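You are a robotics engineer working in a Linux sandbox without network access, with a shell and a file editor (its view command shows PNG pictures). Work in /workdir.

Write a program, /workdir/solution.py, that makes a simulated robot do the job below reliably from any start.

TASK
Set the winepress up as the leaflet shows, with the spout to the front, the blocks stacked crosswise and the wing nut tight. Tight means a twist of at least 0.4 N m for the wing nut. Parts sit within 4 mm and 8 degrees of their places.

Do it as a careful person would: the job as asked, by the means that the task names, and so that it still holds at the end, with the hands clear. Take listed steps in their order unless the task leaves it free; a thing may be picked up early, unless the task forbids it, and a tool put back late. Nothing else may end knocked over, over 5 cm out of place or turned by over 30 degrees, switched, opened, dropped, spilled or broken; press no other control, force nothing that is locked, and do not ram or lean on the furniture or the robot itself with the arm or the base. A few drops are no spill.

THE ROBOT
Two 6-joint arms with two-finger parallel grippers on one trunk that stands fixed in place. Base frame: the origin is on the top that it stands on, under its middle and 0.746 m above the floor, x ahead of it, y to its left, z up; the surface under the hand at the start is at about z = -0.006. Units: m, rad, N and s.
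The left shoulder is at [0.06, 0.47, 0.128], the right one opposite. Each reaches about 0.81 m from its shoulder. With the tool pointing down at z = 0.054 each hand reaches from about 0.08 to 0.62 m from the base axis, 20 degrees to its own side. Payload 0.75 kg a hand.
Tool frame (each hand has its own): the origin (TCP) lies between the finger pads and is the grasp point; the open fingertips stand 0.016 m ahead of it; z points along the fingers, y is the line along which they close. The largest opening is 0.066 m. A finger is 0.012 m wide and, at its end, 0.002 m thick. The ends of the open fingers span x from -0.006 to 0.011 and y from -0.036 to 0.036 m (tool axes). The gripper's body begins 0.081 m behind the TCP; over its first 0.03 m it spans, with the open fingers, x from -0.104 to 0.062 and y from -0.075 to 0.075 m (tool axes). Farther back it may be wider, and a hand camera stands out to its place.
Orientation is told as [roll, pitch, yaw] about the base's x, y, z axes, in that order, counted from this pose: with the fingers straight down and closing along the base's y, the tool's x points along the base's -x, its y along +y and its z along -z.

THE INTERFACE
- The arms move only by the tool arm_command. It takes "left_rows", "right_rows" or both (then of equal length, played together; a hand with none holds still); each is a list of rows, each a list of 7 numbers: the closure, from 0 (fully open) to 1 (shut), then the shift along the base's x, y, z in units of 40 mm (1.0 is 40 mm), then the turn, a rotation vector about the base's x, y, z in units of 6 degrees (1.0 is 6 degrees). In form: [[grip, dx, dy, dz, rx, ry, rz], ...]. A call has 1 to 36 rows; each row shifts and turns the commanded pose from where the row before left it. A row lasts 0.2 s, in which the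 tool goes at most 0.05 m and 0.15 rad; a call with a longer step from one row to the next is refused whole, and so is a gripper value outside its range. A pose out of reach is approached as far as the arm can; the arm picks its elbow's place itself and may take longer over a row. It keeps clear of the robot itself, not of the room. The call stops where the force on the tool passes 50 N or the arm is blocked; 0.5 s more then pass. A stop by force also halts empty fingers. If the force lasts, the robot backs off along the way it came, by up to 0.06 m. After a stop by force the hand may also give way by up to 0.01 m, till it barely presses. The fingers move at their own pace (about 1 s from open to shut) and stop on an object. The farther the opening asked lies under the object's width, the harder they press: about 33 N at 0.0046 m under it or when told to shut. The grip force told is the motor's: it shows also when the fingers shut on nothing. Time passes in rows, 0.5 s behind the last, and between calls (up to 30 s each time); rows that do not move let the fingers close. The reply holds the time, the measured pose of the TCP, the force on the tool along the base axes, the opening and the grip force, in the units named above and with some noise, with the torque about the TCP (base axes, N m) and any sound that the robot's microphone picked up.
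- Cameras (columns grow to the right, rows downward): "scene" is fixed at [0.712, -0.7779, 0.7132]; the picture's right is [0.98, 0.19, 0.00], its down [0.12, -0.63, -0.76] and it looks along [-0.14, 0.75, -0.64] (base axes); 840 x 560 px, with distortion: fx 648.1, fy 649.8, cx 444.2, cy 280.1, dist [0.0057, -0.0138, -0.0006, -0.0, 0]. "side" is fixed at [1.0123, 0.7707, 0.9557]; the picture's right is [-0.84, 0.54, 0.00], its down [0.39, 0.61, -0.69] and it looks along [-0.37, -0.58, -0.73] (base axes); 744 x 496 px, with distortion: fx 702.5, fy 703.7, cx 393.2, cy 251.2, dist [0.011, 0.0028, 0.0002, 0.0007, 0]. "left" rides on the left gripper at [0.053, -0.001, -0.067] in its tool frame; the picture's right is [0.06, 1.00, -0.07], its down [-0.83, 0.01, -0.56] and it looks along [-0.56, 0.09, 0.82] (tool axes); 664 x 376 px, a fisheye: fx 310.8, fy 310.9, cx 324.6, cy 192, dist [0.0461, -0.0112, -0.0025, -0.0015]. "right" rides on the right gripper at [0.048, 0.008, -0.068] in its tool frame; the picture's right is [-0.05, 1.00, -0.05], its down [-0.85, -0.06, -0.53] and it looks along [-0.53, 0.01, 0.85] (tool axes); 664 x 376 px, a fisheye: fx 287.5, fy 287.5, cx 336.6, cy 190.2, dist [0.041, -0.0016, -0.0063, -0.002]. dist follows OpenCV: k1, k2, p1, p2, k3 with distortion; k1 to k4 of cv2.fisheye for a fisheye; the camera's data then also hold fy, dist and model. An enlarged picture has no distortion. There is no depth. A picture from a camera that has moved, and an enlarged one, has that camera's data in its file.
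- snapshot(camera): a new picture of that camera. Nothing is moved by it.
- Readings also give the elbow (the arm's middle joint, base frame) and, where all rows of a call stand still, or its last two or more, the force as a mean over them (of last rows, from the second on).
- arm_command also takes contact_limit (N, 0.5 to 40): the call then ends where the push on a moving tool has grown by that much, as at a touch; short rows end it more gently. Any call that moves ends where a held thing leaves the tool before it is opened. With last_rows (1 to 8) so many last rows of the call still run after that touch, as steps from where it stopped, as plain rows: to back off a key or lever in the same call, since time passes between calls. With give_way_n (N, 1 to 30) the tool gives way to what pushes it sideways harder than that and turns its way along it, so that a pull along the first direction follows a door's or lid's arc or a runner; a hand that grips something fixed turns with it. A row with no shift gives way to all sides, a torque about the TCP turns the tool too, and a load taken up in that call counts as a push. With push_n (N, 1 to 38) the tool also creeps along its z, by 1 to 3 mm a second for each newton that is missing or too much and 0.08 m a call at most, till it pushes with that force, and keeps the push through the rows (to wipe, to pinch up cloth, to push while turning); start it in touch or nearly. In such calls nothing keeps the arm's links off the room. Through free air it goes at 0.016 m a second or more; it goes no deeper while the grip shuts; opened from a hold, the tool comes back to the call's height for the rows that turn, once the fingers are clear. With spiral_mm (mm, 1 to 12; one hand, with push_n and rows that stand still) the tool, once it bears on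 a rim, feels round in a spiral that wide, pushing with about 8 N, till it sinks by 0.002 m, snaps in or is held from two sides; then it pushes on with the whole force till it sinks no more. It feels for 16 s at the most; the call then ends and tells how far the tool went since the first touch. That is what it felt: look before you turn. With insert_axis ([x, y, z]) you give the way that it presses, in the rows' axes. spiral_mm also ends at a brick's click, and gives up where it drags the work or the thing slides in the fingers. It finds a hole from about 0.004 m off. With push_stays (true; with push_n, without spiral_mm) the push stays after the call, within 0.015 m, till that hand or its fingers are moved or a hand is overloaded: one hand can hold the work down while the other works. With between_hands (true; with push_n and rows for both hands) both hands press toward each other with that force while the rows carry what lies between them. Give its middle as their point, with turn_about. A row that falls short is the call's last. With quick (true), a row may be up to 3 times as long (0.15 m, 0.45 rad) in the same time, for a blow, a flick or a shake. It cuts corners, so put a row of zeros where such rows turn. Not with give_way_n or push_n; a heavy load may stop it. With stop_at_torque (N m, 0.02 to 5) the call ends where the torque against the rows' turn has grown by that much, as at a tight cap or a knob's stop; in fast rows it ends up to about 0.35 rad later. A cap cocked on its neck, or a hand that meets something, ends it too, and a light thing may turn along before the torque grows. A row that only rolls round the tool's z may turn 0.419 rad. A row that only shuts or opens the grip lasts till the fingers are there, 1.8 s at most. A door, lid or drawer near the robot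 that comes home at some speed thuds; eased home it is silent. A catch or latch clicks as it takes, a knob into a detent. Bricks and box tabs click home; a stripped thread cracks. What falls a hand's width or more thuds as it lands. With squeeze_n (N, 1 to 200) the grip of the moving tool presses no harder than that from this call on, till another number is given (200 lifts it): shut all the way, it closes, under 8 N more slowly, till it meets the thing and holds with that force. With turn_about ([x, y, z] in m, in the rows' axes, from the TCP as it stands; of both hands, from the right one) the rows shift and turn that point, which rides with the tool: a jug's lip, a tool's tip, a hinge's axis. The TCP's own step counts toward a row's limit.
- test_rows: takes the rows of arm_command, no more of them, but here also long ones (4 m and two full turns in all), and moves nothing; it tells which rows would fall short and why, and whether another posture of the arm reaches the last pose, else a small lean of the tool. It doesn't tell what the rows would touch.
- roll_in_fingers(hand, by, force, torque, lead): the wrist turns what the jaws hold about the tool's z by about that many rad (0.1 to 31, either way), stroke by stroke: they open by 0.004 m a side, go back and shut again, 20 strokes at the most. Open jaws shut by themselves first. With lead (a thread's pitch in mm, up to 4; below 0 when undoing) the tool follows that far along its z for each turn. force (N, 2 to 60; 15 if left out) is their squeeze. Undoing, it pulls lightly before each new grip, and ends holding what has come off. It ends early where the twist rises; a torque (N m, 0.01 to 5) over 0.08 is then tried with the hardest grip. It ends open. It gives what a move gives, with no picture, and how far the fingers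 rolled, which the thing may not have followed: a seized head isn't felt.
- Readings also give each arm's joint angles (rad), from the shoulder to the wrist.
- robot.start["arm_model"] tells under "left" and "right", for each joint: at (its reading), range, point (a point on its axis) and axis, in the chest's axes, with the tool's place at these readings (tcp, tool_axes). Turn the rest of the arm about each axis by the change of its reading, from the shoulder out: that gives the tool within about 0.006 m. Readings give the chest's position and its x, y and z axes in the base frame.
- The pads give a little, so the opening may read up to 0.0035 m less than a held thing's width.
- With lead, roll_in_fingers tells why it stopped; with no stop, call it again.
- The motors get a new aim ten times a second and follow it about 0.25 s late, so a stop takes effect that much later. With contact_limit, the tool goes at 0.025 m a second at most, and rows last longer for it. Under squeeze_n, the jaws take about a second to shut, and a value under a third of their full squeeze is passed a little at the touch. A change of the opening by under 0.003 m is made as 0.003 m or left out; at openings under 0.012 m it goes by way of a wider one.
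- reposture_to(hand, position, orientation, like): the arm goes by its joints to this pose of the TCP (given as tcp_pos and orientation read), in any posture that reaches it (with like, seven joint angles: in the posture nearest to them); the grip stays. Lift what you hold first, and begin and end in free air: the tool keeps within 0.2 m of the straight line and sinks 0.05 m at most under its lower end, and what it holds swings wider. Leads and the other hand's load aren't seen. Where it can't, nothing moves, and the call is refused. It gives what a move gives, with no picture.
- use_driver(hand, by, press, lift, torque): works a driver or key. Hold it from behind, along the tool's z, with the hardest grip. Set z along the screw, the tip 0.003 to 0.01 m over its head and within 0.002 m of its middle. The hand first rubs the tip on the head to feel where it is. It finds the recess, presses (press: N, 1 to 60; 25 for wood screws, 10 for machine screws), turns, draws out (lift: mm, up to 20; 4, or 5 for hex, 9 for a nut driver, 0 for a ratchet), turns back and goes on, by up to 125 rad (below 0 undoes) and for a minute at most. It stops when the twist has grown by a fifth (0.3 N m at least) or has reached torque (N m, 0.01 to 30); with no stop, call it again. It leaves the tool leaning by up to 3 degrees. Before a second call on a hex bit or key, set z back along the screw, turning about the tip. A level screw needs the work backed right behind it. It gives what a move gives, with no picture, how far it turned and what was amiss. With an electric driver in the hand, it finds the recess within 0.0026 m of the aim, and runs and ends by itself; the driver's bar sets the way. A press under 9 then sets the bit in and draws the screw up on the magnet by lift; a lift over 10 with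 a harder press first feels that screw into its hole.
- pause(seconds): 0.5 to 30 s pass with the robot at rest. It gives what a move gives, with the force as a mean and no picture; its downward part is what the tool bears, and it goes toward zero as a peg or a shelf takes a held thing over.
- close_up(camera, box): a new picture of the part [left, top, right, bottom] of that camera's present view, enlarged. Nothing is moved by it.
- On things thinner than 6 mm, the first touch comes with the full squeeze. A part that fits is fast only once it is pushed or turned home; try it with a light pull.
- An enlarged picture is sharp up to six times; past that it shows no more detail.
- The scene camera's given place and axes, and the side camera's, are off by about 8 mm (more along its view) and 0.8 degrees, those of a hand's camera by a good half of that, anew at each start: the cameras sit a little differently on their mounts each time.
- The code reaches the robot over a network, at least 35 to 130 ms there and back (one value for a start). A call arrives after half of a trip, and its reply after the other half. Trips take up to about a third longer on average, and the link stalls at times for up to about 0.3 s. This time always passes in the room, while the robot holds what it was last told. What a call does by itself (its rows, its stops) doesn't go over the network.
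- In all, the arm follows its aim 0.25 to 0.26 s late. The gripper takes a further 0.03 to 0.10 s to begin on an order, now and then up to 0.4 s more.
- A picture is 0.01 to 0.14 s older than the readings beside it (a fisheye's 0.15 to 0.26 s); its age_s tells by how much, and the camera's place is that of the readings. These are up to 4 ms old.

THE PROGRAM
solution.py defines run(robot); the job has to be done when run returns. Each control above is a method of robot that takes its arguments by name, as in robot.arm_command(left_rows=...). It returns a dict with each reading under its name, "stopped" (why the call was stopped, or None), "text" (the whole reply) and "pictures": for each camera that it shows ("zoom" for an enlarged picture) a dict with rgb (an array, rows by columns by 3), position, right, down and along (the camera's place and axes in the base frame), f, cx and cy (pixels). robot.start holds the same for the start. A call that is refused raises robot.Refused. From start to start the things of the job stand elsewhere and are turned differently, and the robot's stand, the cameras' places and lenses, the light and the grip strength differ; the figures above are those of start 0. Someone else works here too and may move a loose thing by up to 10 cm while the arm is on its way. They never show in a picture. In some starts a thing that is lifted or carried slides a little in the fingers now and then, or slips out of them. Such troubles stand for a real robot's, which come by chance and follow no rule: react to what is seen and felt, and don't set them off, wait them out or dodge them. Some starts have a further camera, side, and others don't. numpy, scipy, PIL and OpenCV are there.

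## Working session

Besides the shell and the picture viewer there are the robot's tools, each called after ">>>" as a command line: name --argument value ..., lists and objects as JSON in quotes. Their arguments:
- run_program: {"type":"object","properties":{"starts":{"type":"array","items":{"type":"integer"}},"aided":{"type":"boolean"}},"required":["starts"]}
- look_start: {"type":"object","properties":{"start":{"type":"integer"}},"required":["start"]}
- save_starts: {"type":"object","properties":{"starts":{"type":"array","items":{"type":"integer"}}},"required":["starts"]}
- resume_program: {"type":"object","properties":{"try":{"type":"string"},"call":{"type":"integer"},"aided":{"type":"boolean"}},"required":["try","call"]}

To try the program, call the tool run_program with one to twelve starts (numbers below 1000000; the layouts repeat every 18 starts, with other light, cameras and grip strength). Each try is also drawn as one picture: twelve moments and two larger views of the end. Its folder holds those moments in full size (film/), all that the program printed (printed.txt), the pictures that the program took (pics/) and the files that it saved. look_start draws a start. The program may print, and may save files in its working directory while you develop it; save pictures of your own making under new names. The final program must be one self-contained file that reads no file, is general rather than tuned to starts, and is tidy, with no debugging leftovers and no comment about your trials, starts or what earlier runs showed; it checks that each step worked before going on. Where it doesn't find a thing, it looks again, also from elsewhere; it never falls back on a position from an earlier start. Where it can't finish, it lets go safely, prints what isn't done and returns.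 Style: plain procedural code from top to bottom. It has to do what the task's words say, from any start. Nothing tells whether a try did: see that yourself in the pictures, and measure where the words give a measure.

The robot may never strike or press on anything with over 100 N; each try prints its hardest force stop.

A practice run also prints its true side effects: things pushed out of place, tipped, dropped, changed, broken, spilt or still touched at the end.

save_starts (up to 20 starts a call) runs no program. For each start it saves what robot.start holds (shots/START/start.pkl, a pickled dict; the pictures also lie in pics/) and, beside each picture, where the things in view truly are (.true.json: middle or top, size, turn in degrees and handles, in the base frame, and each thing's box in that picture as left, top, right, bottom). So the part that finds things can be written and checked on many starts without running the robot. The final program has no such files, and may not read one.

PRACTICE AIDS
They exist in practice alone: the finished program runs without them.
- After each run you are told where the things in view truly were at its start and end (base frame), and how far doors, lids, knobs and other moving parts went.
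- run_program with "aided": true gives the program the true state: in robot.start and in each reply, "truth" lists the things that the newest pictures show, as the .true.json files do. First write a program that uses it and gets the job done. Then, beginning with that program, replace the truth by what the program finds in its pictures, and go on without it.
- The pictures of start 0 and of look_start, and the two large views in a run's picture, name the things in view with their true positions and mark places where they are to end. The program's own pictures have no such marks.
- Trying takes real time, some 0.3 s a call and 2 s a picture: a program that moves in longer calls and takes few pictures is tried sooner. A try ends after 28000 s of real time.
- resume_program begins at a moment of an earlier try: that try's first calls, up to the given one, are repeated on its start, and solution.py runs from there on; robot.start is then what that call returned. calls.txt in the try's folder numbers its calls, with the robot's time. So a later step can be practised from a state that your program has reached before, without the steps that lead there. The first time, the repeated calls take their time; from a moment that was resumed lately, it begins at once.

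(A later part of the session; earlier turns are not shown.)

```bash
cd /workdir && cat > tmp/e2.py <<'E'
exec(open('dev/ed.py').read())
sub('placed=[], failed=[], ','placed=[], tried=[], ')
sub('''    for hand, pose in state["failed"]:
        costs[:, HANDS.index(hand)] += 1.5 * np.exp(-(((tools - pose) / [0.4, 0.4, 0.4, 0.03]) ** 2).sum((2, 3)))
''','''    for hand, pose, grip in state["tried"]:
        costs[:, HANDS.index(hand)] += 1.5 * likeness(poses, pose)[:, None] * likeness(tools, pose @ grip)
''')
sub('''def cheapest_way(''','''def likeness(poses, pose):
    return np.exp(-(((poses - pose) / [0.4, 0.4, 0.4, 0.03]) ** 2).sum((-1, -2)))


def cheapest_way(''')
redef('on_own_side','''
def on_own_side(poses, spare):
    """For each hand, whether at these tool poses it leaves the other side of the meeting point free."""
    result = []
    for hand, side in zip(HANDS, (1, -1)):
        centres, radii = body(hand, joints_for(hand, poses), 0.04)
        result.append(np.minimum((side * centres[..., 1] - radii).min(-1), side * (poses @ frame(PAD))[..., 1, 3]) > 0.017 * spare)
    return np.stack(result, -2)
''')
sub('on_own_side(tools[aloft])','on_own_side(tools[aloft], spare[:, 0])')
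redef('hover_height','''
def hover_height(name, goal):
    """How far over its place, given in the stand's axes, a part is lined up."""
    if kind(name) == "moon":
        return 0.027
    return SPINDLE_TOP * scale() - goal[2, 3] + 0.007 if norm(goal[:2, 3]) < 0.008 else 0.012
''')
redef('best_plan','''
def best_plan(name, goals):
    direct = plan(name, goals, False)
    return direct if direct[0] < 2.6 else plan(name, goals, True)
''')
redef('straight','')
redef('glide','''
def glide(hand, pose, stride=0.012):
    """Goes to a pose so that the tool, or the part that it holds, moves in a straight line."""
    pivot = state["belief"].get(held(hand), frame())
    step = difference(pose @ pivot, tool(hand) @ pivot)
    count = int(max(norm(step[:3]) / stride, norm(step[3:]) / (5 * stride))) + 1
    path = joints_for(hand, nudged(tool(hand) @ pivot, step * np.arange(1, count + 1)[:, None] / count) @ inverse(pivot))
    if not np.isfinite(strain(path, spare=0)).all() or np.abs(np.diff([read_joints(hand), *path], axis=0)).max() > 0.7:
        raise Trouble(f"out of the {hand} arm's reach")
    drive(hand, path)
''')
redef('overlaps','''
def overlaps(name, poses, things=THINGS[2:]):
    """For each pose, whether a thing would cover the same ground there as another one of these."""
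    taken = np.vstack([-X] + [apply(place(thing), skin(thing)) for thing in known(things) if thing != name and not carrier(thing)])
    return np.isfinite(cKDTree(taken[:, :2]).query(apply(poses, skin(name)[:100])[..., :2], distance_upper_bound=0.0015)[0]).mean(-1) > 0.15
''')
sub('''Gives those that some picture shows where they are believed."""''','''Gives the best match of each one that should show."""''')
sub('''    return [name for name in suspects if max(match.get(name, 0) for match in matches) >= GOOD_MATCH]''',
'''    return {name: max(match.get(name, 0) for match in matches) for name in set().union(*matches)}''')
sub('''    return bool(follow([name], views_of(name, hand, *further, radius=0.1 + 3 * jump[0]), jump))''',
'''    """Whether any of these cameras shows a thing about where it is believed."""
    return follow([name], views_of(name, hand, *further, radius=0.1 + 3 * jump[0]), jump).get(name, 0) >= GOOD_MATCH''')
sub('''def put_down(hand, pose):
    name = held(hand)
    travel(hand, holding(hand, raised(pose, 0.02)))
''','''def carry(hand, pose):
    """Brings the held part to a pose. One that is on the spindle is drawn straight off it first."""
    rise = hover_height(held(hand), inverse(place("stand")) @ place(held(hand)))
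    if norm(difference(place(held(hand)), place("stand"))[:2]) < 0.008 and rise > 0:
        glide(hand, raised(tool(hand), rise), 0.006)
    travel(hand, holding(hand, pose))


def put_down(hand, pose):
    name = held(hand)
    carry(hand, raised(pose, 0.02))
''')
sub('''def hold_out(hand, pose):
    travel(hand, holding(hand, pose))''','''def hold_out(hand, pose):
    carry(hand, pose)''')
redef('sits_well','''
def sits_well(name, goal):
    """Whether a part has room to spare within its bounds. Less is asked of one that the spindle centres or that was set anew."""
    distance = 0.0019 + 0.0004 * state["placed"].count(name) if name in LOOSE_FITS else 0.0035
    return sits(name, goal, min(distance, 0.0035), 5 * DEG)
''')
sub('''PARTS = ("pan", "basket", *MOONS, *BLOCKS, "plate", "nut")''','''LOOSE_FITS = MOONS + BLOCKS
PARTS = ("pan", "basket", *LOOSE_FITS, "plate", "nut")''')
redef('advance','''
def from_spindle(name):
    return norm((middle_of(name) - place("stand")[:3, 3])[:2])


def move_on(name, goals):
    """Takes a part one leg further toward one of these goals. Gives the hand, and the goal once the part is there."""
    cost, hand, grip, pose, goal = best_plan(name, goals)
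    if cost > 4 and name == "nut" and not carrier(name) and from_spindle(name) > 0.07 and points_nut():
        return hand, None
    if hand is None:
        raise Trouble(f"no grip on the {kind(name)} leads to its place")
    state["tried"].append((hand, pose if held(hand) else place(name), grip))
    if not held(other(hand)):
        stand_by(other(hand), [raised(end @ grip, height) for end in (place(name), pose) for height in (0, 0.1, 0.2)])
    if held(hand) != name:
        pick(name, hand, grip)
        return hand, None
    if goal is not None and norm(goal[:2, 3]) < 0.07:
        put_on(hand, goal)
    elif pose[2, 3] > 0.1:
        hold_out(hand, pose)
    else:
        put_down(hand, pose)
    return hand, goal


def move_aside(name, centre):
    """Puts a part down on a free spot of the board, well away from this point."""
    goals = [inverse(place("stand")) @ pose for pose in free_poses(name, obstacles(name)) if norm(pose[:3, 3] - centre) > 0.18]
    if not goals or all(move_on(name, goals)[1] is None for _ in range(6)):
        raise Trouble(f"there is no free spot for the {kind(name)}")


def review(name, hand, step, goal):
    """Looks how a part has come to sit, and whether those beside and under it have stayed in their places."""
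    near = [part for part, (seated, _) in state["seats"].items() if part in LOOSE_FITS and SEAT[step] - SEAT[seated] < 0.035]
    views = views_of(name, hand, other(hand), "scene")
    matches = follow([name, *near], views)
    if name in ("pan", "basket"):
        check_turn(name, views)
    if matches.get(name, 0) >= GOOD_MATCH and sits_well(name, goal):
        state["seats"][name], state["tried"] = (step, goal), []
    gone = [part for part in near if part in BLOCKS and matches.get(part, 1) < POOR_MATCH]
    for part in near:
        seated, seat = state["seats"][part]
        if part in gone or not (sits_well(part, seat) if seated == step else sits(part, seat, 0.0035, 7 * DEG)):
            del state["seats"][part]
    lowest = min([SEAT[open_step] for open_step in SEAT if vacant(open_step)], default=np.inf)
    state["seats"] = {part: seat for part, seat in state["seats"].items() if SEAT[seat[0]] <= lowest}
    if gone:
        forget(gone)


def advance(step):
    """Does the next leg of a step. What is in a hand or lies loose on the press comes first, then what lies nearest to it."""
    what, names = "block" if step in ("lower", "upper") else step, [name for name in known(PARTS) if name not in stack()]
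    begun = [name for name in names if carrier(name) or from_spindle(name) < 0.07]
    begun.sort(key=lambda name: (not carrier(name), -middle_of(name)[2]))
    name = next(iter(begun + sorted((name for name in names if kind(name) == what), key=from_spindle)), None)
    if name is None:
        raise Trouble(f"no {what} is to be found")
    goals = [goal for slot in vacant(step) for goal in slot if kind(name) == what and not overlaps(name, on_stand(goal), begun)]
    if not goals:
        return move_aside(name, place("stand")[:3, 3])
    hand, goal = move_on(name, goals)
    if goal is not None:
        review(name, hand, step, goal)
''')
redef('fill','''
def fill(step):
    """Goes on until the places of this step, and of all before it, are taken."""
    for _ in range(30):
        if vacant(step):
            advance(next(earlier for earlier in SEAT if vacant(earlier)))
''')
redef('check_places','''
def forget(names):
    for name in names:
        del state["belief"][name], state["matches"][name]
    raise Trouble(f"the {kind(names[0])} is not where it was")


def check_places(hand):
    """Looks again at whatever matched poorly of late. A part that is gone is forgotten, and the press is sought nearby."""
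    for name in known(THINGS[2:]):
        doubted = state["matches"].get(name, 1) < POOR_MATCH and not carrier(name) and name not in state["seats"]
        if doubted and not sees(name, hand, "scene"):
            if name == "stand":
                sees(name, other(hand), "scene", hand, jump=FAR_JUMP)
                raise Trouble("the stand is not where it was")
            forget([name])
''')
redef('draw_stand_near','''
def shut_in(name, centre):
    """Whether a press at this point would stand where the hand has to be that takes a block."""
    along = place(name)[:3, 0] * np.sign(place(name)[0, 0])
    return norm((place(name)[:3, 3] - 0.09 * along - centre)[:2]) < 0.13


def draw_stand_near():
    """Slides the stand to where both arms reach over it, after moving the blocks that it would shut in there."""
    shift = wanted_shift()
    for name in known(BLOCKS):
        if carrier(name) or shut_in(name, place("stand")[:3, 3] + shift):
            move_aside(name, place("stand")[:3, 3] + shift)
    if norm(shift) > 0.001:
        hand, grip, _ = easiest_grip("stand", frame(np.linspace(0, 1, 4)[:, None] * shift))
        stand_by(other(hand), [raised(place("stand") @ grip, height) for height in (0, 0.1)])
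        grasp("stand", hand, grip)
        before = tool(hand)
        glide(hand, frame(shift) @ before, 0.005)
        state["belief"]["stand"] = nudged(place("stand"), difference(tool(hand), before) * FLAT)
        release(hand, "stand")
        loosen(["stand"], 0.004 * SLID)
        loosen(known(("board", "stand", *PARTS)), [0.003, 0.003, 0, 0, 0, 0.004])
        if not sees("stand", hand, other(hand), "scene"):
            raise Trouble("the stand is not where it was drawn to")
''')
sub('''    state["belief"]["nut"] = place("nut") @ about(Z, -turning)
    loosen(["nut"], [0.005, 0.005, 0, 0, 0, 0.2])
''','''    state["belief"]["nut"] = best_turned("nut", place("nut"), views_of("nut", hand, "scene"))
    loosen(["nut"], [0.005, 0.005, 0, 0, 0, 0.2])
''')
sub('''        for view in filter(None, [picture(camera, middle_of("stand"), 0.1) for camera in (*HANDS, "scene")]):
            seen += [paleness(view)] if learn(view).get("stand", 0) >= GOOD_MATCH else []
        check_places(HANDS[0])
''','''        views = filter(None, [picture(camera, middle_of("stand"), 0.12) for camera in (*HANDS, "scene")])
        views = [view for view in views if learn(view).get("stand", 0) >= GOOD_MATCH]
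        check_places(HANDS[0])
        check_turn("stand", views)
        seen += [paleness(view) for view in views]
''')
sub('''period) * DEG), 0
''','''period) * DEG), np.zeros(1)
''')
sub('''        totals += scores * np.median(scores)''','''        totals = totals + scores * np.median(scores)''')
redef('set_aside','')
redef('withdraw','''
def withdraw():
    for name in known([held(hand) for hand in HANDS]):
        move_aside(name, place("stand")[:3, 3])
    for hand in HANDS if known(["stand"]) else ():
        stand_by(hand, [tool(other(hand))])
''')
sub('''        attempt(find_front)
        attempt(draw_stand_near)
        for step in JOB:
            attempt(fill, step)
''','''        attempt(draw_stand_near)
        attempt(find_front)
        for step, what in JOB.items():
            attempt(fill, step)
            if vacant(step):
                raise Trouble(f"{what} will not sit right")
''')
redef('left_undone','''
def left_undone(tight):
    """Looks at the press once more. Gives what is not as the leaflet shows."""
    if state["seats"]:
        for name in state["seats"]:
            loosen([name], 0.001 * SLID)
        follow([name for name in stack() if name in LOOSE_FITS], views_of("stand", *HANDS, "scene", radius=0.2))
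    state["seats"] = {name: seat for name, seat in state["seats"].items() if name == "nut" or sits(name, seat[1], 0.004, 8 * DEG)}
    return [f"{what} in place" for step, what in JOB.items() if vacant(step)] + ([] if tight else ["the wing nut tight"])
''')
E
python3 tmp/e2.py && python3 - <<'E'
s=open('/workdir/dev/hooks.py').read()
s=s.replace("wrap('best_plan',lambda r,*a:log('PLAN %.1f'%r[0],r[1],r[5],","wrap('jumped',lambda r,n,*a:r and log('JUMP',n,mm(difference(r[n],state['belief'][n]))))\nwrap('best_turned',lambda r,n,p,v:n in state['belief'] and log('TURN',n,mm(difference(r,p))[5].round()))\nwrap('best_plan',lambda r,n,*a:log('PLAN %.1f'%r[0],r[1],n,")
open('/workdir/dev/hooks.py','w').write(s)
s=open('/workdir/dev/fake.py').read()
s=s.replace("def fit(*a): pass","def fit(*a): pass\ndef jumped(*a): return {}\nCR=[0]\n_crank=crank\ndef crank(h,s,a,b): CR[0]=b-np.sign(a-b)*WING_LEAD; _crank(h,s,a,b)\ndef best_turned(n,p,v): return p@about(Z,CR[0]-heading(p)) if n=='nut' else p")
open('/workdir/dev/fake.py','w').write(s)
E
export OMP_NUM_THREADS=1 OPENBLAS_NUM_THREADS=1; (python3 dev/fake.py 1 2 4 5 8 10 11 15 17 > tmp/f1.txt 2>&1 &); sleep 2; timeout 570 python3 dev/fake.py 16 7 13 6 12 9 0 3 14; cat tmp/f1.txt
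```

```text
16 blL52 <bl4> ~ stR52 paR37 (4.9) baL52 >R52 moR52 <nu5> (6.2) moR45 (4.8) [Mishap: no free way for the right arm.] (6.3) [Mishap: no free way for the right arm.] (6.4) ~ (5.8) moR45 (5.1) >L45 blL45 <pa*5> blL45 >R45 blL61 blL52 >R45 plL52 nuR37 crankR41 nuL52 OK 236 moves 42s
7 (4.7) blL52 >R61 ~ stR52 paR45 baL45 moR45 moR37 blL27 blL37 blL52 blR61 plL37 nuR52 crankL41 nuL45 OK 206 moves 29s
13 (15.0) blL18 <ba0> (7.9) ~ blL27 <ba6> ~ stL52 paR45 >L45 baL45 moR52 moR53 blL27 blL37 blL52 (6.9) blL15 (6.2) ~ blL52 >R61 plL52 nuR61 crankL41 nuL52 OK 229 moves 56s
6 stL52 paR45 baL45 moR52 [Mishap: no free way for the right arm.] [Mishap: no free way for the right arm.] [Mishap: no free way for the right arm.] ~ moR45 (4.6) moR15 (4.5) ~ moR61 blL27 blL37 blL52 blL52 >R52 plL45 nuR45 <pa*4> crankL41 nuR61 OK 217 moves 45s
12 stR52 paR45 baL52 (5.9) moR52 (5.1) >L45 (5.3) moR45 (4.6) >L45 blL52 blL45 >R45 blL52 blL45 <pl5> plL52 (inf) crankR46 nuR45 crankR48 nuR45 OK 215 moves 27s
9 stL52 paR37 <mo6> baL52 moR38 moR30 blL37 blL45 (5.8) blL15 (5.8) ~ blL52 >R45 blL52 >R45 plL52 nuR45 crankR41 nuR52 OK 212 moves 35s
0 stR52 paR45 baL45 moR45 moR52 blL45 (4.0) blL52 >R45 blL52 blL37 plL61 nuR45 crankL41 nuL52 OK 195 moves 30s
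3 blL15 ~ stL52 paR37 baL45 moR30 moR45 blL37 blL52 blL37 blL45 plL45 nuR45 crankL41 nuL45 OK 200 moves 29s
14 stL52 paR45 baL45 moR45 moR45 blL52 blL52 blL52 (5.8) blL0 (5.3) ~ blL61 plL37 nuR45 crankL41 nuR52 OK 197 moves 36s
1 stL52 paR45 >L45 baL45 (4.3) moR0 (4.2) ~ moR45 (5.9) moR45 (5.1) >L45 blL30 blL52 blL52 blL52 plL52 (11.2) crankR33 nuR45 crankL48 nuR52 OK 213 moves 32s
2 stL52 paR45 baL45 (4.2) moR0 (4.1) ~ moR45 (6.5) moR27 (6.3) ~ moL52 moR45 blL52 blL52 blL52 blL52 >R45 plL37 nuR61 crankL41 nuL45 OK 226 moves 37s
4 stR52 paR45 baL45 (5.4) moR45 (4.7) >L45 (7.5) moR27 (6.3) ~ moL45 blL37 blL37 blL27 blL52 plL52 nuR52 crankL41 nuL37 OK 208 moves 29s
5 blL52 ~ stL52 paR45 baL45 (6.7) moR29 (4.4) ~ moR45 (5.2) moR45 (4.5) >L45 blL37 blL52 blL52 blL0 ~ blL61 plL45 nuR45 crankL41 nuL52 OK 220 moves 38s
8 blL15 ~ blL0 ~ stL52 paR45 baL45 moR45 (6.1) moR45 (5.1) ~ moL52 moR45 blL27 blL27 blL52 (4.1) blL0 ~ blL61 plL37 nuR52 crankL41 nuL45 OK 243 moves 38s
10 stL52 paR45 >L45 baL45 (10.1) moR25 (7.9) ~ moR61 (7.0) moR46 (5.2) >L45 blL27 blL37 blL45 blL52 plL52 nuR61 crankL41 nuL61 OK 214 moves 30s
11 stL52 paR45 baL45 (6.2) moR18 (5.1) ~ moL37 (4.9) moR27 (4.6) ~ moL37 blL37 blL52 blL52 blL52 plL37 nuR45 <pa*4> <bl*5> crankL41 nuL45 OK 213 moves 26s
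15 stL52 paR45 >L37 baL45 (5.4) moR52 (4.3) >L45 (8.0) moR15 (7.9) ~ (5.1) moR45 (4.4) >L45 moL45 blL27 <ba*5> blL52 <ba*5> blL52 blL52 plL37 (inf) crankR56 (4.1) nuR45 crankL41 nuL45 OK 235 moves 31s
17 stL52 paR45 baL45 (5.8) moR52 (4.3) >L45 (7.7) moR48 (6.2) >L45 blL37 blL52 blL37 blL45 plL37 nuR52 crankL41 nuR45 OK 206 moves 23s
```

```bash
cd /workdir && export OMP_NUM_THREADS=1 OPENBLAS_NUM_THREADS=1; cat > tmp/p3.py <<'E'
_t=travel
class Done(BaseException): pass
def travel(h,pose):
    try: _t(h,pose)
    except Trouble as e:
        q0,q1=read_joints(h),joints_for(h,pose); tree=obstacles(held(h)); _print(e,q0,q1,least_room(h,np.array([q0,q1]),.014,tree)*1e3,arms_apart(h,np.array([q0,q1]),read_joints(other(h))))
        for q in (q0,q1):
            t,b,r=room(h,q[None],.014,tree,.03); _print('tips',t.min()*1e3,'ball',b.argmin(),b.min()*1e3)
            for w in exits(h,q,tree): _print(len(w),((tool(h,w[-1])-tool(h,q))[:3,3]*1e3).round(),(least_room(h,route(h,w,.012),.014,tree)*1e3).round().astype(int))
        raise Done
_sw=sits_well
def sits_well(n,g):
    r=_sw(n,g)
    if not r: _print(n,difference(place(n),on_stand(g))*1e3); raise Done
    return r
_f=fake
def fake(n):
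    try: _f(n)
    except Done: _print(n,*OUT)
E
PATCH=tmp/p3.py python3 dev/fake.py 6 16 2
```

```text
no free way for the right arm [ 0.59  0.68  1.37 -1.01  1.17  1.88] [ 1.17  0.73  0.88 -0.81  1.05  1.17] [25.85  9.78] 0.10499723736124626
tips 38.12610891185086 ball 60 44.93979330123224
1 [0. 0. 0.] [26]
2 [ 0.  0. 40.] [30 30 30 30]
2 [  0.   0. 100.] [30 30 30 30 30 30 30 30 30]
2 [  0.   0. 160.] [30 30 30 30 30 30 30 30 30 30 30 30 30 30]
2 [-17. -11. 220.] [30 30 30 30 30 30 30 30 30 30 30 30 30 30 30 30 30 30 30]
2 [-50. -33. 280.] [30 30 30 30 30 30 30 30 30 30 30 30 30 30 30 30 30 30 30 30 30 30 30 30 30]
2 [-23.  26.  35.] [30 30 30 30 30]
3 [-23.  26.  75.] [30 30 30 30 30 30 30 30 30]
3 [-23.  26. 135.] [30 30 30 30 30 30 30 30 30 30 30 30 30 30]
3 [-26.  24. 195.] [30 30 30 30 30 30 30 30 30 30 30 30 30 30 30 30 30 30 30]
3 [-54.   3. 255.] [30 30 30 30 30 30 30 30 30 30 30 30 30 30 30 30 30 30 30 30 30 30 30 30]
3 [-91. -26. 315.] [30 30 30 30 30 30 30 30 30 30 30 30 30 30 30 30 30 30 30 30 30 30 30 30 30 30 30 30 30 30]
tips 17.896280967684586 ball 51 22.915375543177955
1 [0. 0. 0.] [10]
2 [-12. -29.  40.] [4 1 1 1 0]
2 [-24. -56. 100.] [ 5  0  0  1  1  1  1  9 18 27]
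2 [-39. -91. 160.] [ 5  1  1  1  1  1  3 13 23 30 30 30 30 30 30 30]
2 [ -59. -139.  220.] [ 6  1  0  1  1  1  4 14 24 30 30 30 30 30 30 30 30 30 30 30 30 30 30]
2 [ -87. -204.  280.] [ 6  1  1  1  1  1  5 16 26 30 30 30 30 30 30 30 30 30 30 30 30 30 30 30 30 30 30 30 30 30 30]
2 [-49. -12.  10.] [8 9 9 8 9]
3 [-51. -19.  50.] [8 9 9 8 9 8 7 6 5]
3 [-61. -48. 110.] [ 8  9  9  8  9  7  5  4  4  6 14 24 30 30]
3 [-73. -86. 170.] [ 8  9  9  8  9  7  4  3  5  8 15 25 30 30 30 30 30 30 30 30]
3 [ -91. -138.  230.] [ 8  9  9  8  9  6  4  3  5  8 16 26 30 30 30 30 30 30 30 30 30 30 30 30 30 30 30]
3 [-115. -209.  290.] [ 8  9  9  8  9  6  3  3  4  8 17 26 30 30 30 30 30 30 30 30 30 30 30 30 30 30 30 30 30 30 30 30 30 30 30]
6 stL52 paR45 baL45 moR52
no free way for the right arm [-0.54 -0.04  2.46  1.15  0.83 -2.13] [ 1.11  0.71  0.86 -0.77  1.37  1.37] [25.41 -0.03] 0.11338670957376805
tips 36.67538341573821 ball 44 59.52049340185327
1 [0. 0. 0.] [25]
2 [ 0.  0. 40.] [30 30 30 30]
2 [  0.  -0. 100.] [30 30 30 30 30 30 30 30 30]
2 [  0.   0. 160.] [30 30 30 30 30 30 30 30 30 30 30 30 30 30]
2 [  0.   0. 220.] [30 30 30 30 30 30 30 30 30 30 30 30 30 30 30 30 30 30 30]
2 [ -0.   0. 280.] [30 30 30 30 30 30 30 30 30 30 30 30 30 30 30 30 30 30 30 30 30 30 30 30 30]
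2 [-26. -23.  35.] [30 30 30 30 30]
3 [-26. -23.  75.] [30 30 30 30 30 30 30 30 30]
3 [-26. -23. 135.] [30 30 30 30 30 30 30 30 30 30 30 30 30 30]
3 [-26. -23. 195.] [30 30 30 30 30 30 30 30 30 30 30 30 30 30 30 30 30 30 30]
3 [-26. -23. 255.] [30 30 30 30 30 30 30 30 30 30 30 30 30 30 30 30 30 30 30 30 30 30 30 30]
3 [-26. -23. 315.] [30 30 30 30 30 30 30 30 30 30 30 30 30 30 30 30 30 30 30 30 30 30 30 30 30 30 30 30 30 30]
tips 15.354930673863906 ball 11 -0.029843419103857405
1 [0. 0. 0.] [0]
2 [-15. -31.  40.] [4 1 1 0 1]
2 [-29. -60. 100.] [ 4  1  1  1  0  1  4 13 23 30]
2 [-48. -97. 160.] [ 5  1  1  1  1  1  3 13 23 30 30 30 30 30 30 30 30]
2 [ -72. -147.  220.] [ 5  1  1  1  1  0  6 16 26 30 30 30 30 30 30 30 30 30 30 30 30 30 30 30]
2 [-106. -216.  280.] [ 5  2  1  1  1  1  9 19 30 30 30 30 30 30 30 30 30 30 30 30 30 30 30 30 30 30 30 30 30 30 30 30]
2 [-49.   9.  10.] [ 2  5  8  8 10]
3 [-59. -17.  50.] [ 2  5  8  8 10  6  2  2  4  8]
3 [-71. -48. 110.] [ 2  5  8  8 10  6  2  2  4 10 13 21 30 30 30]
3 [-87. -89. 170.] [ 2  5  8  8 10  6  2  2  3  9 15 24 30 30 30 30 30 30 30 30 30]
3 [-108. -144.  230.] [ 2  5  8  8 10  6  2  1  2  8 13 22 30 30 30 30 30 30 30 30 30 30 30 30 30 30 30 30 30]
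3 [-137. -221.  290.] [ 2  5  8  8 10  6  2  1  2  8 14 24 30 30 30 30 30 30 30 30 30 30 30 30 30 30 30 30 30 30 30 30 30 30 30 30 30]
16 blL52 <bl4> ~ stR52 paR37 (4.9) baL52 >R52 moR52 <nu5> (6.2) moR45 (4.8)
moon 1 [-1.8  -0.83 -2.01 -1.48  5.39 -0.1 ]
2 stL52 paR45 baL45 (4.2) moR0 (4.1) ~ moR45 (6.5) moR27 (6.3) ~ moL52
```

```bash
cd /workdir && cat > tmp/e3.py <<'E'
exec(open('dev/ed.py').read())
redef('exits','''
def exits(hand, joints, tree):
    """Ways out from a posture as lists of postures: upward by some heights, also after a step into the roomiest direction."""
    pose, firsts, ways = tool(hand, joints), [[joints]], []
    for step in ((0.035, 0.035), (0.05, 0.01), (0.085, 0.01)):
        steps = swept(step, np.arange(12) * np.pi / 6 + heading(pose))
        paths = [joints_for(hand, frame(steps * part) @ pose) for part in (0.25, 0.5, 0.75, 1)]
        usable = np.isfinite(strain(np.array(paths), spare=0)).all(0)
        if usable.any():
            free = sum(np.sqrt(np.maximum(least_room(hand, path[usable], reading(hand, "finger_gap"), tree), 0)) for path in paths)
            firsts.append([joints, paths[-1][usable][(free - 0.003 * strain(paths[-1][usable], spare=0)).argmax()]])
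    for first in firsts:
        ups = [joints_for(hand, lifted(hand, tool(hand, first[-1]), height)) for height in (0.04, 0.1, 0.16, 0.22, 0.28)]
        ways += [first] + [first + [up] for up in ups if np.isfinite(strain(up, spare=0))]
    return ways
''')
redef('shut_in','''
def shut_in(name, shift):
    """Whether a block would be much harder to take once the stand is shifted and bears the pan and the basket."""
    poses, present = aside(name, place("stand")[:3, 3] + shift), saved()
    now = plan(name, inverse(place("stand")) @ poses, False)[0]
    state["belief"]["stand"] = frame(shift) @ place("stand")
    for part in known(("pan", "basket")):
        state["belief"][part] = on_stand(places(part)[0][0])
    later = plan(name, inverse(place("stand")) @ poses, False)[0]
    state.update(present)
    return later > now + 2.5
''')
sub('''    for name in known(BLOCKS):
        if carrier(name) or shut_in(name, place("stand")[:3, 3] + shift):
''','''    for name in sorted(known(BLOCKS), key=lambda name: (not carrier(name), from_spindle(name)))[:1]:
        if carrier(name) or shut_in(name, shift):
''')
sub('after moving the blocks that it would shut in there','after moving a block that it would shut in there')
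redef('move_aside','''
def aside(name, centre):
    """Free poses on the board that are well away from this point."""
    poses = free_poses(name, obstacles(name))
    poses = poses[norm(poses[:, :3, 3] - centre) > 0.18]
    if len(poses) == 0:
        raise Trouble(f"there is no free spot for the {kind(name)}")
    return poses


def move_aside(name, centre):
    if all(move_on(name, inverse(place("stand")) @ aside(name, centre))[1] is None for _ in range(6)):
        raise Trouble(f"the {kind(name)} does not get to a free spot")
''')
E
python3 tmp/e3.py; cat > tmp/p4.py <<'E'
_s=shut_in; _p=plan
def shut_in(n,s):
    global plan
    def plan(*a):
        r=_p(*a); OUT.append('{%.1f}'%r[0]); return r
    try: return _s(n,s)
    finally: plan=_p
E
export OMP_NUM_THREADS=1 OPENBLAS_NUM_THREADS=1 PATCH=tmp/p4.py; (python3 dev/fake.py 13 5 8 3 15 > tmp/f1.txt 2>&1 &); sleep 2; timeout 570 python3 dev/fake.py 16 7 6 12 9; sleep 20; cat tmp/f1.txt; for r in 20 23 27 28 30 31 33; do echo "== $r"; W=120 ./lg 024_start$r 0 2000 'twist|STEP tighten|nut turned|shut' | awk '/STEP tighten/{f=1} f' | awk '/twist/{printf "%s ",$3} /nut turned/{print "|",$4,"of",$6,"gap",$8} /shut/{printf "[%s %s] ",$3,$4}'; done
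```

```text
16 {2.7} {5.2} blL52 <bl4> ~ stR52 paR37 (4.9) baL52 >R52 moR52 <nu5> (6.2) moR45 (4.8) blL45 <pa*5> blL45 >R45 blL61 blL52 >R45 plL52 nuR37 crankR41 nuL52 OK 220 moves 70s
7 {inf} {inf} stR52 paR45 baL45 moR45 moR37 (12.1) blL27 <ba*-1> <mo*3> (4.6) ~ blL52 blL37 blL37 blL52 plL37 nuR52 crankL41 nuL45 OK 197 moves 55s
6 {0.6} {0.6} stL52 paR45 baL45 moR52 moR45 blL27 blL37 blL52 blL52 >R52 plL45 nuR45 <pa*5> crankL41 nuR61 OK 199 moves 53s
12 {1.3} {1.0} stR52 paR45 baL52 (5.9) moR52 (5.1) >L45 (5.3) moR45 (4.6) >L45 blL52 blL45 >R45 blL52 blL45 <pl5> plL52 (inf) crankR46 nuR45 crankR48 nuR45 OK 215 moves 54s
9 {1.0} {0.6} stL52 paR37 <mo6> baL52 moR38 moR30 blL37 blL45 (5.8) blL15 (5.8) ~ blL52 >R45 blL52 >R45 plL52 nuR45 crankR41 nuR52 OK 212 moves 70s
13 {15.0} {13.2} stL52 paR45 >L45 baL45 moR52 moR53 (12.4) blL29 <pa*4> blL27 blL52 (7.0) blL15 (6.2) ~ blL52 >R61 blL61 plL52 nuR61 crankL41 nuL52 OK 221 moves 84s
5 {1.8} {2.2} stL52 paR45 baL45 (6.7) moR29 (4.4) ~ moR45 (5.2) moR45 (4.5) >L45 (5.2) blL15 ~ blL45 blL52 blL52 blL0 ~ blL61 plL45 nuR45 crankL41 nuL52 OK 220 moves 78s
8 {1.3} {1.4} stL52 paR45 baL45 moR45 (6.1) moR45 (5.1) ~ moL52 moR45 (5.0) blL15 ~ blL45 blL27 blL37 blL52 plL37 nuR52 crankL41 nuL45 OK 221 moves 62s
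3 {1.7} {0.5} stL52 paR37 baL45 moR30 moR45 blL27 blL45 blL37 blL45 plL45 nuR45 crankL41 nuL45 OK 191 moves 47s
== 20
[left 0.0277] 0.27 0.33 0.37 0.34 0.23 0.51 0.50 0.51 0.41 0.76 0.91 0.10 | 35 of 60 gap -0.58
== 23
[left 0.0284] -0.08 0.26 0.38 0.24 -0.37 0.18 0.31 0.46 0.51 0.78 0.55 0.74 | 34 of 60 gap -0.60
== 27
[left 0.0274] -0.08 0.08 -0.07 -0.01 -0.21 -0.14 -0.22 -0.54 0.40 0.45 0.92 | 19 of 55 gap -0.49
[right 0.0275] -0.07 -0.09 0.06 0.15 0.21 0.13 0.09 0.04 -0.07 -0.03 1.30 0.64 | 48 of 60 gap -0.60
== 28
[left 0.0279] 0.23 0.27 0.72 0.92 1.00 0.86 0.86 0.59 | 31 of 40 gap -0.55
[right 0.0289] 0.21 -0.12 -0.62 0.23 0.64 0.38 | 7 of 30 gap -0.47
== 30
[right 0.0268] -0.11 -0.00 0.15 0.64 0.42 0.67 0.62 0.44 0.33 0.03 | 30 of 50 gap -0.62
[left 0.027] 0.22 0.52 0.42 0.67 0.82 0.08 | 22 of 30 gap -0.69
== 31
[left 0.0274] 0.16 0.07 0.03 0.47 0.54 0.57 0.59 0.48 0.23 0.32 0.74 0.79 | 23 of 60 gap -0.56
[left 0.0276] 0.21 0.71 0.91 0.85 1.07 0.79 0.61 0.56 0.32 | 13 of 45 gap -0.56
[right 0.0272] 0.81 0.53 0.42 | 3 of 15 gap -0.47
== 33
[left 0.0287] 0.22 0.28 0.28 0.39 0.49 0.66 0.75 0.78 0.76 0.56 0.62 1.28 1.57 | 42 of 65 gap -0.60
[left 0.0277] 0.67 0.84 1.07 | 3 of 15 gap -0.58
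```

```bash
cd /workdir && export OMP_NUM_THREADS=1 OPENBLAS_NUM_THREADS=1; python3 - <<'E'
exec(open('dev/ed.py').read())
sub('now = plan(name, inverse(place("stand")) @ poses, False)[0]','now = best_plan(name, inverse(place("stand")) @ poses)[0]')
sub('later = plan(name, inverse(place("stand")) @ poses, False)[0]','later = best_plan(name, inverse(place("stand")) @ poses)[0]')
sub('later > now + 2.5','later > now + 2')
E
cat > dev/tight.py <<'E'
# tight.py RUN...: per twist step: nut-stand yaw, stand yaw, stand shift, twist reading, wrist roll torque
exec(open('/workdir/dev/off.py').read()); import re
for r in sys.argv[1:]:
    L=open(f'runs/{r}/log.txt').read().split('STEP tighten')[1].split('\n'); print('==',r); ref=None; o=[]
    for l in L:
        if ' shut ' in l: o.append('\n'+l.split()[3])
        if ' twist ' in l:
            c=int(l.split()[0][1:])+1; T={t['name']:t for t in pickle.load(open(f'runs/{r}/p{c:04d}.pkl','rb'))['truth']}
            s,n=T['winepress stand'],T.get('wing nut'); 
            if not n: continue
            ref=ref or (s,n); tau=eval(l[l.index('['):l.index(']')+1])
            w=lambda a:(a+180)%360-180
            o.append(f"{w(ref[1]['yaw']-ref[0]['yaw']-n['yaw']+s['yaw']):.0f}/{w(ref[0]['yaw']-s['yaw']):.0f}/{norm(np.subtract(s['centre'],ref[0]['centre']))*1e3:.0f}{'t%d'%s['tilt'] if s['tilt'] else ''}:{float(l.split()[3]):.1f},{tau[5]:.2f}".replace('0.','.'))
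    print(*o)
E
python3 dev/tight.py 024_start{20,23,27,28,30,31,33}
```

```text
== 024_start20

left 0/0/0:.3,-.07 4/0/0:.3,.08 5/0/0:.4,.01 6/0/0:.3,.05 6/0/0:.2,.03 7/0/0:.5,-.05 11/1/0:.5,.02 16/1/1:.5,-.03 21/1/1:.4,-.02 26/1/1:.8,.06 30/2/2:.9,.17 30/7/9:.1,.06
== 024_start23

left 0/0/0:-.1,-.08 5/0/0:.3,.05 5/0/0:.4,.12 6/0/0:.2,.08 6/0/0:-.4,-.05 8/0/0:.2,-.14 13/0/0:.3,-.12 18/0/0:.5,-.01 22/0/0:.5,-.03 28/0/0:.8,.01 29/3/4:.6,-.07 31/6/7:.7,.05
== 024_start27

left 0/0/0:-.1,-.01 3/0/1:.1,.13 3/0/0:-.1,.09 4/0/0:-.0,.04 4/0/0:-.2,-.05 4/0/0:-.1,-.05 4/0/0:-.2,-.13 4/0/0:-.5,-.13 7/0/0:.4,-.03 12/0/0:.5,.06 15/1/1:.9,.07 
right 17/1/1:-.1,-.07 22/1/1:-.1,.01 27/1/1:.1,.00 32/1/1:.1,-.05 37/1/1:.2,-.03 42/1/1:.1,-.04 47/1/1:.1,.03 52/1/1:.0,-.14 57/1/1:-.1,-.03 62/1/1:-.0,-.23 65/1/2t1:1.3,.31 65/7/9:.6,.08
== 024_start28

left 0/0/0:.2,.00 5/0/0:.3,.03 10/0/0:.7,.23 15/0/0:.9,.12 19/0/0:1.0,.15 22/1/0:.9,.33 25/1/0:.9,.37 25/1/0:.6,.29 
right 25/1/0:.2,-.01 25/1/0:-.1,-.05 25/1/0:-.6,-.05 27/1/0:.2,.04 32/1/0:.6,.04 31/6/8:.4,-.10
== 024_start30

right 0/0/0:-.1,-.09 5/0/0:-.0,.01 10/0/0:.1,-.10 14/0/0:.6,.19 19/0/0:.4,.21 24/0/0:.7,.08 24/0/0:.6,.19 25/0/0:.4,.21 25/0/0:.3,.12 25/0/0:.0,.04 
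left 26/0/0:.2,-.13 31/1/2:.5,.00 35/2/3:.4,-.07 39/2/3:.7,.07 44/2/4:.8,-.00 48/4/2:.1,-.15
== 024_start31

left 0/0/0:.2,-.08 5/0/0:.1,.01 10/0/0:.0,-.00 14/0/0:.5,.17 14/0/0:.5,.16 14/0/0:.6,.11 15/0/0:.6,.16 15/0/0:.5,.05 15/0/0:.2,-.02 15/0/0:.3,.00 16/0/0:.7,-.01 17/3/4:.8,.00 
left 22/3/4:.2,-.07 29/3/4:.7,.10 30/3/4:.9,.14 30/3/4:.8,.20 30/3/4:1.1,.23 30/3/4:.8,.11 30/3/4:.6,.16 30/3/4:.6,.06 30/3/4:.3,-.05 
right 31/3/5:.8,-.14 32/7/3:.5,-.04 33/11/3:.4,.00
== 024_start33

left 0/0/0:.2,-.03 5/0/0:.3,-.04 10/0/0:.3,.13 15/0/0:.4,.06 19/0/0:.5,.25 24/0/0:.7,.25 29/0/0:.8,.34 31/0/0:.8,.35 31/0/0:.8,.24 31/0/0:.6,.18 31/0/0:.6,.20 34/0/2:1.3,.40 37/1/2:1.6,.69 
left 39/3/4:.7,.18 39/6/6:.8,.38 39/8/7:1.1,.30
```

```bash
cd /workdir && W=150 ./lg 024_start27 590 700 'twist|nut turned|shut' | sed 's/0\././g' | cut -c1-135; W=150 ./lg 024_start30 775 900 'twist|nut turned|shut' | sed 's/0\././g' | cut -c1-135
```

```text
c591 nut turned 23 of 30 gap .12 yaw -110 standtilt .23 [(.207, 7.0, 0)] [(.112, 102.0, 0)] pa(1,-1 y1) ba(1,-1 y-180) mo(-1,-1 y-180) 
c593 nut turned 18 of 27 gap .05 yaw -128 standtilt .23 [(.207, 52.0, 0)] [(.112, 102.0, 0)] pa(1,-1 y1) ba(1,-1 y-180) mo(-1,-1 y-180)
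c597 nut turned 19 of 30 gap .02 yaw -147 standtilt .23 [(.207, 33.0, 0)] [(.112, 102.0, 0)] pa(1,-1 y1) ba(1,-1 y-180) mo(-1,-1 y-180)
c599 nut turned 21 of 30 gap -.02 yaw -167 standtilt .23 [(.207, 12.0, 0)] [(.112, 102.0, 0)] pa(1,-1 y1) ba(1,-1 y-180) mo(-1,-1 y-180
c601 nut turned 28 of 30 gap -.12 yaw 165 standtilt .23 [(.207, -15.0, 0)] [(.112, 102.0, 0)] pa(1,-1 y1) ba(1,-1 y-180) mo(-1,-1 y-180
c603 nut turned 26 of 30 gap -.21 yaw 138 standtilt .19 [(.207, -42.0, 0)] [(.112, 102.0, 0)] pa(1,0 y1) ba(1,-0 y-180) mo(-1,0 y-180) 
c605 nut turned 9 of 30 gap -.21 yaw 129 standtilt .17 [(.207, -51.0, 0)] [(.112, 102.0, 0)] pa(0,0 y1) ba(0,0 y-180) mo(-2,0 y-180) mo
c621 shut left .0274
c622 twist -.08 [.56, -4.06, .29, -.21, -.72, -.01] [.32, -.21, .33, -1.39, -.74, 1.92] [.61, .05, .55] .0275
c624 twist .08 [.54, -4.22, .88, -.08, -.47, .13] [.33, -.14, .22, -1.79, -.55, 2.33] [.39, .08, .51] .0278
c626 twist -.07 [.31, -4.27, .91, -.09, -.43, .09] [.34, -.07, .11, -2.12, -.29, 2.67] [.42, .13, .37] .0283
c628 twist -.01 [.52, 3.62, -.84, -.13, .34, .04] [.35, -.0, -.0, -2.25, -.0, 2.8] [-.1, -.33, .38] .0285
c630 twist -.21 [.66, 2.46, -1.04, -.15, .41, -.05] [.34, .07, -.11, -2.12, .29, 2.67] [-.12, -.36, .28] .0285
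c632 twist -.14 [.85, 1.81, -1.61, -.14, .45, -.05] [.33, .14, -.22, -1.79, .55, 2.33] [-.12, -.36, .31] .0283
c634 twist -.22 [.98, 2.08, -1.66, -.18, .31, -.13] [.32, .21, -.33, -1.4, .74, 1.92] [-.03, -.31, .18] .0277
c636 twist -.54 [.72, 1.67, -1.46, -.13, .33, -.13] [.3, .28, -.45, -1.04, .88, 1.55] [-.09, -.3, .16] .027
c638 twist .40 [.91, 2.24, -1.13, -.17, 1.1, -.03] [.28, .35, -.57, -.75, .98, 1.23] [-.3, -.69, .83] .027
c640 twist .45 [.75, 2.89, -1.02, -.19, .96, .06] [.25, .42, -.7, -.54, 1.05, .98] [-.14, -.53, .84] .027
c642 twist .92 [.65, 2.69, -1.68, -.28, .99, .07] [.22, .5, -.85, -.38, 1.11, .77] [-.05, -.55, .92] .027
c647 nut turned 19 of 55 gap -.49 yaw 109 standtilt .23 [(.207, -71.0, 0)] [(.112, 101.0, 0)] pa(-0,1 y1) ba(0,0 y-180) mo(-1,-0 y-180)
c657 shut right .0275
c658 twist -.07 [.24, -5.24, .53, -.24, -.53, -.07] [.18, -.46, .74, -.28, -.98, .8] [-.01, .46, .36] .027
c660 twist -.09 [.75, -3.74, 1.31, -.22, -.39, .01] [.21, -.41, .64, -.37, -.94, .93] [.08, .32, .35] .027
c662 twist .06 [.74, -3.91, 1.3, -.2, -.45, .0] [.24, -.36, .55, -.5, -.9, 1.08] [.03, .36, .38] .027
c664 twist .15 [.66, -4.26, 1.42, -.27, -.37, -.05] [.26, -.3, .46, -.66, -.84, 1.26] [.1, .37, .32] .027
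c666 twist .21 [.76, -4.41, 1.32, -.04, -.64, -.03] [.29, -.25, .38, -.86, -.75, 1.47] [-.31, .48, .29] .027
c668 twist .13 [1.04, -3.63, 1.59, -.22, -.36, -.04] [.31, -.2, .29, -1.08, -.64, 1.71] [.02, .37, .29] .027
c670 twist .09 [.71, -3.72, 1.71, -.05, -.58, .03] [.32, -.14, .21, -1.32, -.5, 1.95] [-.31, .44, .26] .027
c672 twist .04 [.97, -4.05, 1.83, -.32, -.15, -.14] [.33, -.09, .12, -1.52, -.32, 2.16] [.16, .34, .18] .027
c674 twist -.07 [.92, -2.73, 1.5, -.14, -.21, -.03] [.34, -.03, .04, -1.65, -.12, 2.29] [-.05, .26, .13] .0269
c676 twist -.03 [1.24, 1.92, .52, -.42, .34, -.23] [.34, .03, -.04, -1.65, .1, 2.3] [.53, .15, .18] .027
c678 twist 1.30 [.66, 3.91, -.64, -.49, .74, .31] [.33, .09, -.13, -1.53, .31, 2.18] [.74, .32, 1.27] .0275
c680 twist .64 [-.51, 4.75, -1.85, -.4, .67, .08] [.32, .14, -.21, -1.33, .49, 1.97] [.62, .2, .77] .0269
c685 nut turned 48 of 60 gap -.60 yaw 55 standtilt .33 [(.207, -127.0, 0)] [(.112, 95.0, 0)] pa(0,-0 y-0) ba(0,-1 y180) mo(-2,-1 y179) 
c775 nut turned 22 of 30 gap -.36 yaw 77 standtilt .04 [(.203, -103.0, 0)] [(.11, -111.0, 0)] pa(-0,-0 y2) ba(-0,-1 y-176) mo(-1,0 y180
c777 nut turned 21 of 30 gap -.46 yaw 56 standtilt .06 [(.203, -123.0, 0)] [(.11, -111.0, 0)] pa(-0,-0 y2) ba(-0,-1 y-176) mo(-1,0 y180
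c781 nut turned 17 of 30 gap -.47 yaw 39 standtilt .07 [(.202, -14.0, 0)] [(.11, -111.0, 0)] pa(-0,-0 y2) ba(-0,-1 y-176) mo(-1,0 y180)
c783 nut turned 9 of 30 gap -.44 yaw 31 standtilt .09 [(.202, -149.0, 0)] [(.11, -111.0, 0)] pa(-1,-1 y2) ba(-0,-1 y-176) mo(-1,0 y180)
c795 shut right .0268
c796 twist -.11 [.43, 2.5, -1.61, -.26, .44, -.09] [.36, .03, -.05, -2.34, .15, 2.92] [.49, .0, .32] .0268
c798 twist -.00 [.96, 1.74, -1.4, -.14, .43, .01] [.35, .1, -.16, -2.06, .44, 2.64] [.37, -.03, .36] .0268
c800 twist .15 [.7, 2.27, -1.96, -.24, .6, -.1] [.34, .16, -.26, -1.64, .66, 2.21] [.53, -.01, .41] .0268
c802 twist .64 [.25, 3.58, -2.11, -.05, .51, .19] [.32, .23, -.36, -1.22, .82, 1.78] [.23, .02, .59] .0268
c804 twist .42 [.69, .83, -2.42, .0, .73, .21] [.3, .29, -.47, -.88, .93, 1.41] [.34, -.1, .71] .027
c806 twist .67 [.87, 2.41, -1.93, -.21, .69, .08] [.27, .36, -.57, -.62, 1.01, 1.13] [.4, .1, .66] .0273
c808 twist .62 [.47, 2.43, -2.14, -.06, .55, .19] [.24, .42, -.69, -.43, 1.06, .9] [.21, .02, .59] .0276
c810 twist .44 [1.04, 2.01, -2.06, .05, .52, .21] [.21, .49, -.81, -.3, 1.1, .72] [.15, -.1, .53] .0278
c812 twist .33 [.9, 2.43, -1.78, -.09, .5, .12] [.18, .56, -.96, -.2, 1.14, .57] [.22, .0, .49] .0281
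c814 twist .03 [1.13, 2.75, -1.41, -.15, .44, .04] [.15, .65, -1.13, -.14, 1.18, .43] [.26, .03, .4] .0278
c819 nut turned 30 of 50 gap -.62 yaw 1 standtilt .22 [(.202, -179.0, 0)] [(.11, -111.0, 0)] pa(-1,-1 y2) ba(-1,-1 y-176) mo(-0,-1 y-0)
c829 shut left .027
c830 twist .22 [.35, -6.45, -.11, -.48, -.85, -.13] [.23, -.51, .89, -.46, -1.1, .82] [.67, -.2, .72] .0265
c832 twist .52 [.52, -5.54, .56, -.21, -.95, .0] [.25, -.42, .72, -.63, -1.02, 1.05] [.65, .08, .75] .0265
c834 twist .42 [1.01, -3.43, 1.34, -.54, -.79, -.07] [.28, -.34, .57, -.86, -.93, 1.32] [.64, -.32, .82] .0265
c836 twist .67 [1.29, -4.01, 1.0, -.19, -1.04, .07] [.3, -.26, .44, -1.15, -.81, 1.64] [.75, .16, .83] .0268
c838 twist .82 [1.38, -3.64, 1.24, -.5, -.73, -.0] [.31, -.19, .31, -1.48, -.64, 1.99] [.68, -.27, .91] .0265
c840 twist .08 [.9, -1.95, .84, -.45, -.76, -.15] [.33, -.11, .19, -1.81, -.43, 2.33] [.84, -.01, .54] .0265
c845 nut turned 22 of 30 gap -.69 yaw -25 standtilt .37 [(.202, 154.0, 0)] [(.11, -115.0, 0)] pa(-1,-1 y2) ba(-1,-1 y-176) mo(-1,0 y180
```

```bash
cd /workdir && export OMP_NUM_THREADS=1 OPENBLAS_NUM_THREADS=1; cat > tmp/t14.py <<'E'
exec(open('dev/off.py').read())
for n in (20,23,27,28,30,31,33):
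    restore(f'024_start{n}','step_tighten'); o=[]
    for h in HANDS:
        c=place('nut')[:3,3]; b=bearing(h,c); a=wrapped(heading(place('nut'))-b,np.pi)
        tl=[]
        for off in (0,20,45,70):
            t=np.arange(0,62); q=joints_for(h,frame(c+.013*Z)@pointing(b+off*DEG,t*DEG)@frame(-PAD)); ok=np.isfinite(strain(q,0.2)); tl.append(int(t[ok][0]) if ok.any() else None)
        o.append(f'{h} D {norm((c-SHOULDER[h])[:2]):.3f} wing {a/DEG:.0f} tilts {tl}')
    print(n,place('stand')[:2,3],*o)
E
python3 tmp/t14.py; sed -n 605,612p runs/024_start27/calls.txt | cut -c1-150
```

```text
20 [0.47 0.06] left D 0.575 wing 44 tilts [19, 20, 26, 51] right D 0.669 wing -54 tilts [44, 47, None, None]
23 [0.46 0.  ] left D 0.614 wing 40 tilts [29, 31, 42, None] right D 0.620 wing -59 tilts [30, 31, 41, None]
27 [ 0.45 -0.04] left D 0.638 wing 2 tilts [35, 37, 49, None] right D 0.578 wing 81 tilts [21, 22, 29, 60]
28 [0.48 0.08] left D 0.578 wing -39 tilts [22, 23, 30, 61] right D 0.691 wing 46 tilts [50, 54, None, None]
30 [ 0.48 -0.03] left D 0.652 wing 81 tilts [38, 41, 56, None] right D 0.612 wing -15 tilts [30, 32, 42, None]
31 [0.47 0.05] left D 0.588 wing -6 tilts [24, 25, 33, None] right D 0.666 wing 77 tilts [42, 45, None, None]
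33 [0.47 0.07] left D 0.578 wing 19 tilts [21, 22, 28, 57] right D 0.675 wing -78 tilts [45, 49, None, None]
605 1086.6 s close_up
606 1089.5 s arm_command
607 1089.5 s snapshot
608 1089.8 s close_up
609 1090.5 s close_up
610 1093.1 s arm_command
611 1095.8 s arm_command
612 1095.9 s snapshot
```

```bash
cd /workdir && export OMP_NUM_THREADS=1 OPENBLAS_NUM_THREADS=1; cat > tmp/e4.py <<'E'
exec(open('dev/ed.py').read())
redef('tighten','''
def twisting(turns):
    """The hand and the grip on the nut's hub for a stroke through these turns. It is the one in which friction hides the torque least."""
    azimuths, tilts = np.meshgrid(np.r_[-35:36:5, 145:216:5] * DEG, np.arange(0, 62, 3) * DEG)
    level, choices = frame(0.013 * scale() * Z) @ pointing(azimuths.ravel(), tilts.ravel()) @ frame(-PAD), []
    for hand in HANDS:
        joints = joints_for(hand, place("nut") @ turns[:, None] @ level)
        costs = strain(joints, 0.5).max(0) + 25 * np.nan_to_num(norm(np.abs(np.diff(joints, axis=0)).sum(0) * TORQUE_NOISE))
        choices.append((costs.min(), hand, level[costs.argmin()]))
    if np.isinf(min(choices)[0]):
        raise Trouble("the nut is out of reach")
    return min(choices)[1:]


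def tighten():
    """Twists the nut by its hub until the whole press turns along, and checks the torque that this takes."""
    turns = about(Z, -5 * DEG * np.arange(9))
    for _ in range(8):
        hand, grip = twisting(turns)
        stand_by(other(hand), place("nut") @ turns @ grip)
        grasp("nut", hand, grip)
        pivot = frame(place("nut")[:3, 3])
        path, headings, twists = joints_for(hand, pivot @ turns @ inverse(pivot) @ tool(hand)), [heading(place("stand"))] * 3, []
        for last, joints in zip(path, path[1:]):
            drive(hand, np.linspace(last, joints, 3)[1:])
            twists.append(twist_on(hand, (joints - last) / (5 * DEG)))
            loosen(stack(), [0.003, 0.003, 0, 0.003, 0.003, 0.05])
            learn(picture(other(hand)))
            headings.append(heading(place("stand")))
            along = wrapped(headings[-4] - headings[-1]) > 9 * DEG
            if along:
                break
        release(hand, "nut")
        follow_nut(5 * DEG * len(twists), other(hand), "scene")
        if along and np.median(twists[-3:]) > 1.25 * TIGHT:
            return
    raise Trouble("the nut does not take the torque that makes it tight")
''')
E
python3 tmp/e4.py; cat > dev/e8.py <<'E'
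def rel():
    picture('scene',middle_of('nut'),.15); T={t['name']:t for t in TRUTH[0]}; s,n=T['winepress stand'],T.get('wing nut',dict(yaw=0)); return n['yaw']-s['yaw'],s['yaw'],s['centre'],s['tilt']
def _run(robot):
    begin(robot); state['tried']=[]
    try: tighten()
    except Trouble as e: print(e)
    dump('tight',call=CALLS[0]); log('STEP drag',rel())
    h=min(HANDS,key=lambda h:norm(middle_of('stand')-SHOULDER[h])); sg=np.sign(SHOULDER[h][1]); c=place('stand')[:3,3]
    shift=np.array([0,sg*(.47-np.sqrt(.475**2-(c[0]-.06)**2))-c[1],0]); b=bearing(h,c)
    leg=min((90,210,330),key=lambda a:abs(wrapped(heading(place('stand'))+a*DEG-b-np.pi+sg*.3)))
    g=about(Z,leg*DEG)@frame(np.array([.087,0,.009])*scale())@pointing(np.pi,45*DEG)@frame(-PAD)
    WIDTHS['stand']=[.017]; stand_by(other(h),[place('stand')@g]); grasp('stand',h,g); before=tool(h)
    glide(h,frame(shift)@before,.005); d=difference(tool(h),before)*FLAT; release(h,'stand'); log('dragged',rel())
    T=true_poses(TRUTH[0],scale())[0]['stand'][0]; m=frame([*T[:2,3],c[2]],T[:3,:3])@inverse(place('stand'))
    for k in stack(): state['belief'][k]=m@place(k)
    loosen(stack(),[.004,.004,.001,.005,.005,.03]); sees('stand',h,other(h),'scene'); stand_by(other(h),[tool(h)]); sees('stand',other(h),'scene')
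    a=min((0,np.pi),key=lambda a:abs(wrapped(heading(place('nut'))+a-bearing(h,middle_of('nut')))))
    grasp('nut',h,frame(.013*scale()*Z)@pointing(a,0)@frame(-PAD)); p0=tool(h); pv=frame(place('nut')[:3,3])
    for a in [*range(-2,-13,-2),*range(-9,46,3),*range(42,-31,-3)]:
        drive(h,[joints_for(h,pv@about(Z,a*DEG)@inverse(pv)@p0)]); tau=[]
        for _ in range(3): note(robot.pause(seconds=.5)); tau.append(motor_torques(h)[5])
        log('VERT',a,'%.2f'%np.mean(tau),reading(h,'finger_gap'),rel())
    release(h,'nut')
E
python3 dev/resume.py 024_start30 step_tighten dev/e8.py
```

```text
resume at call 787
```

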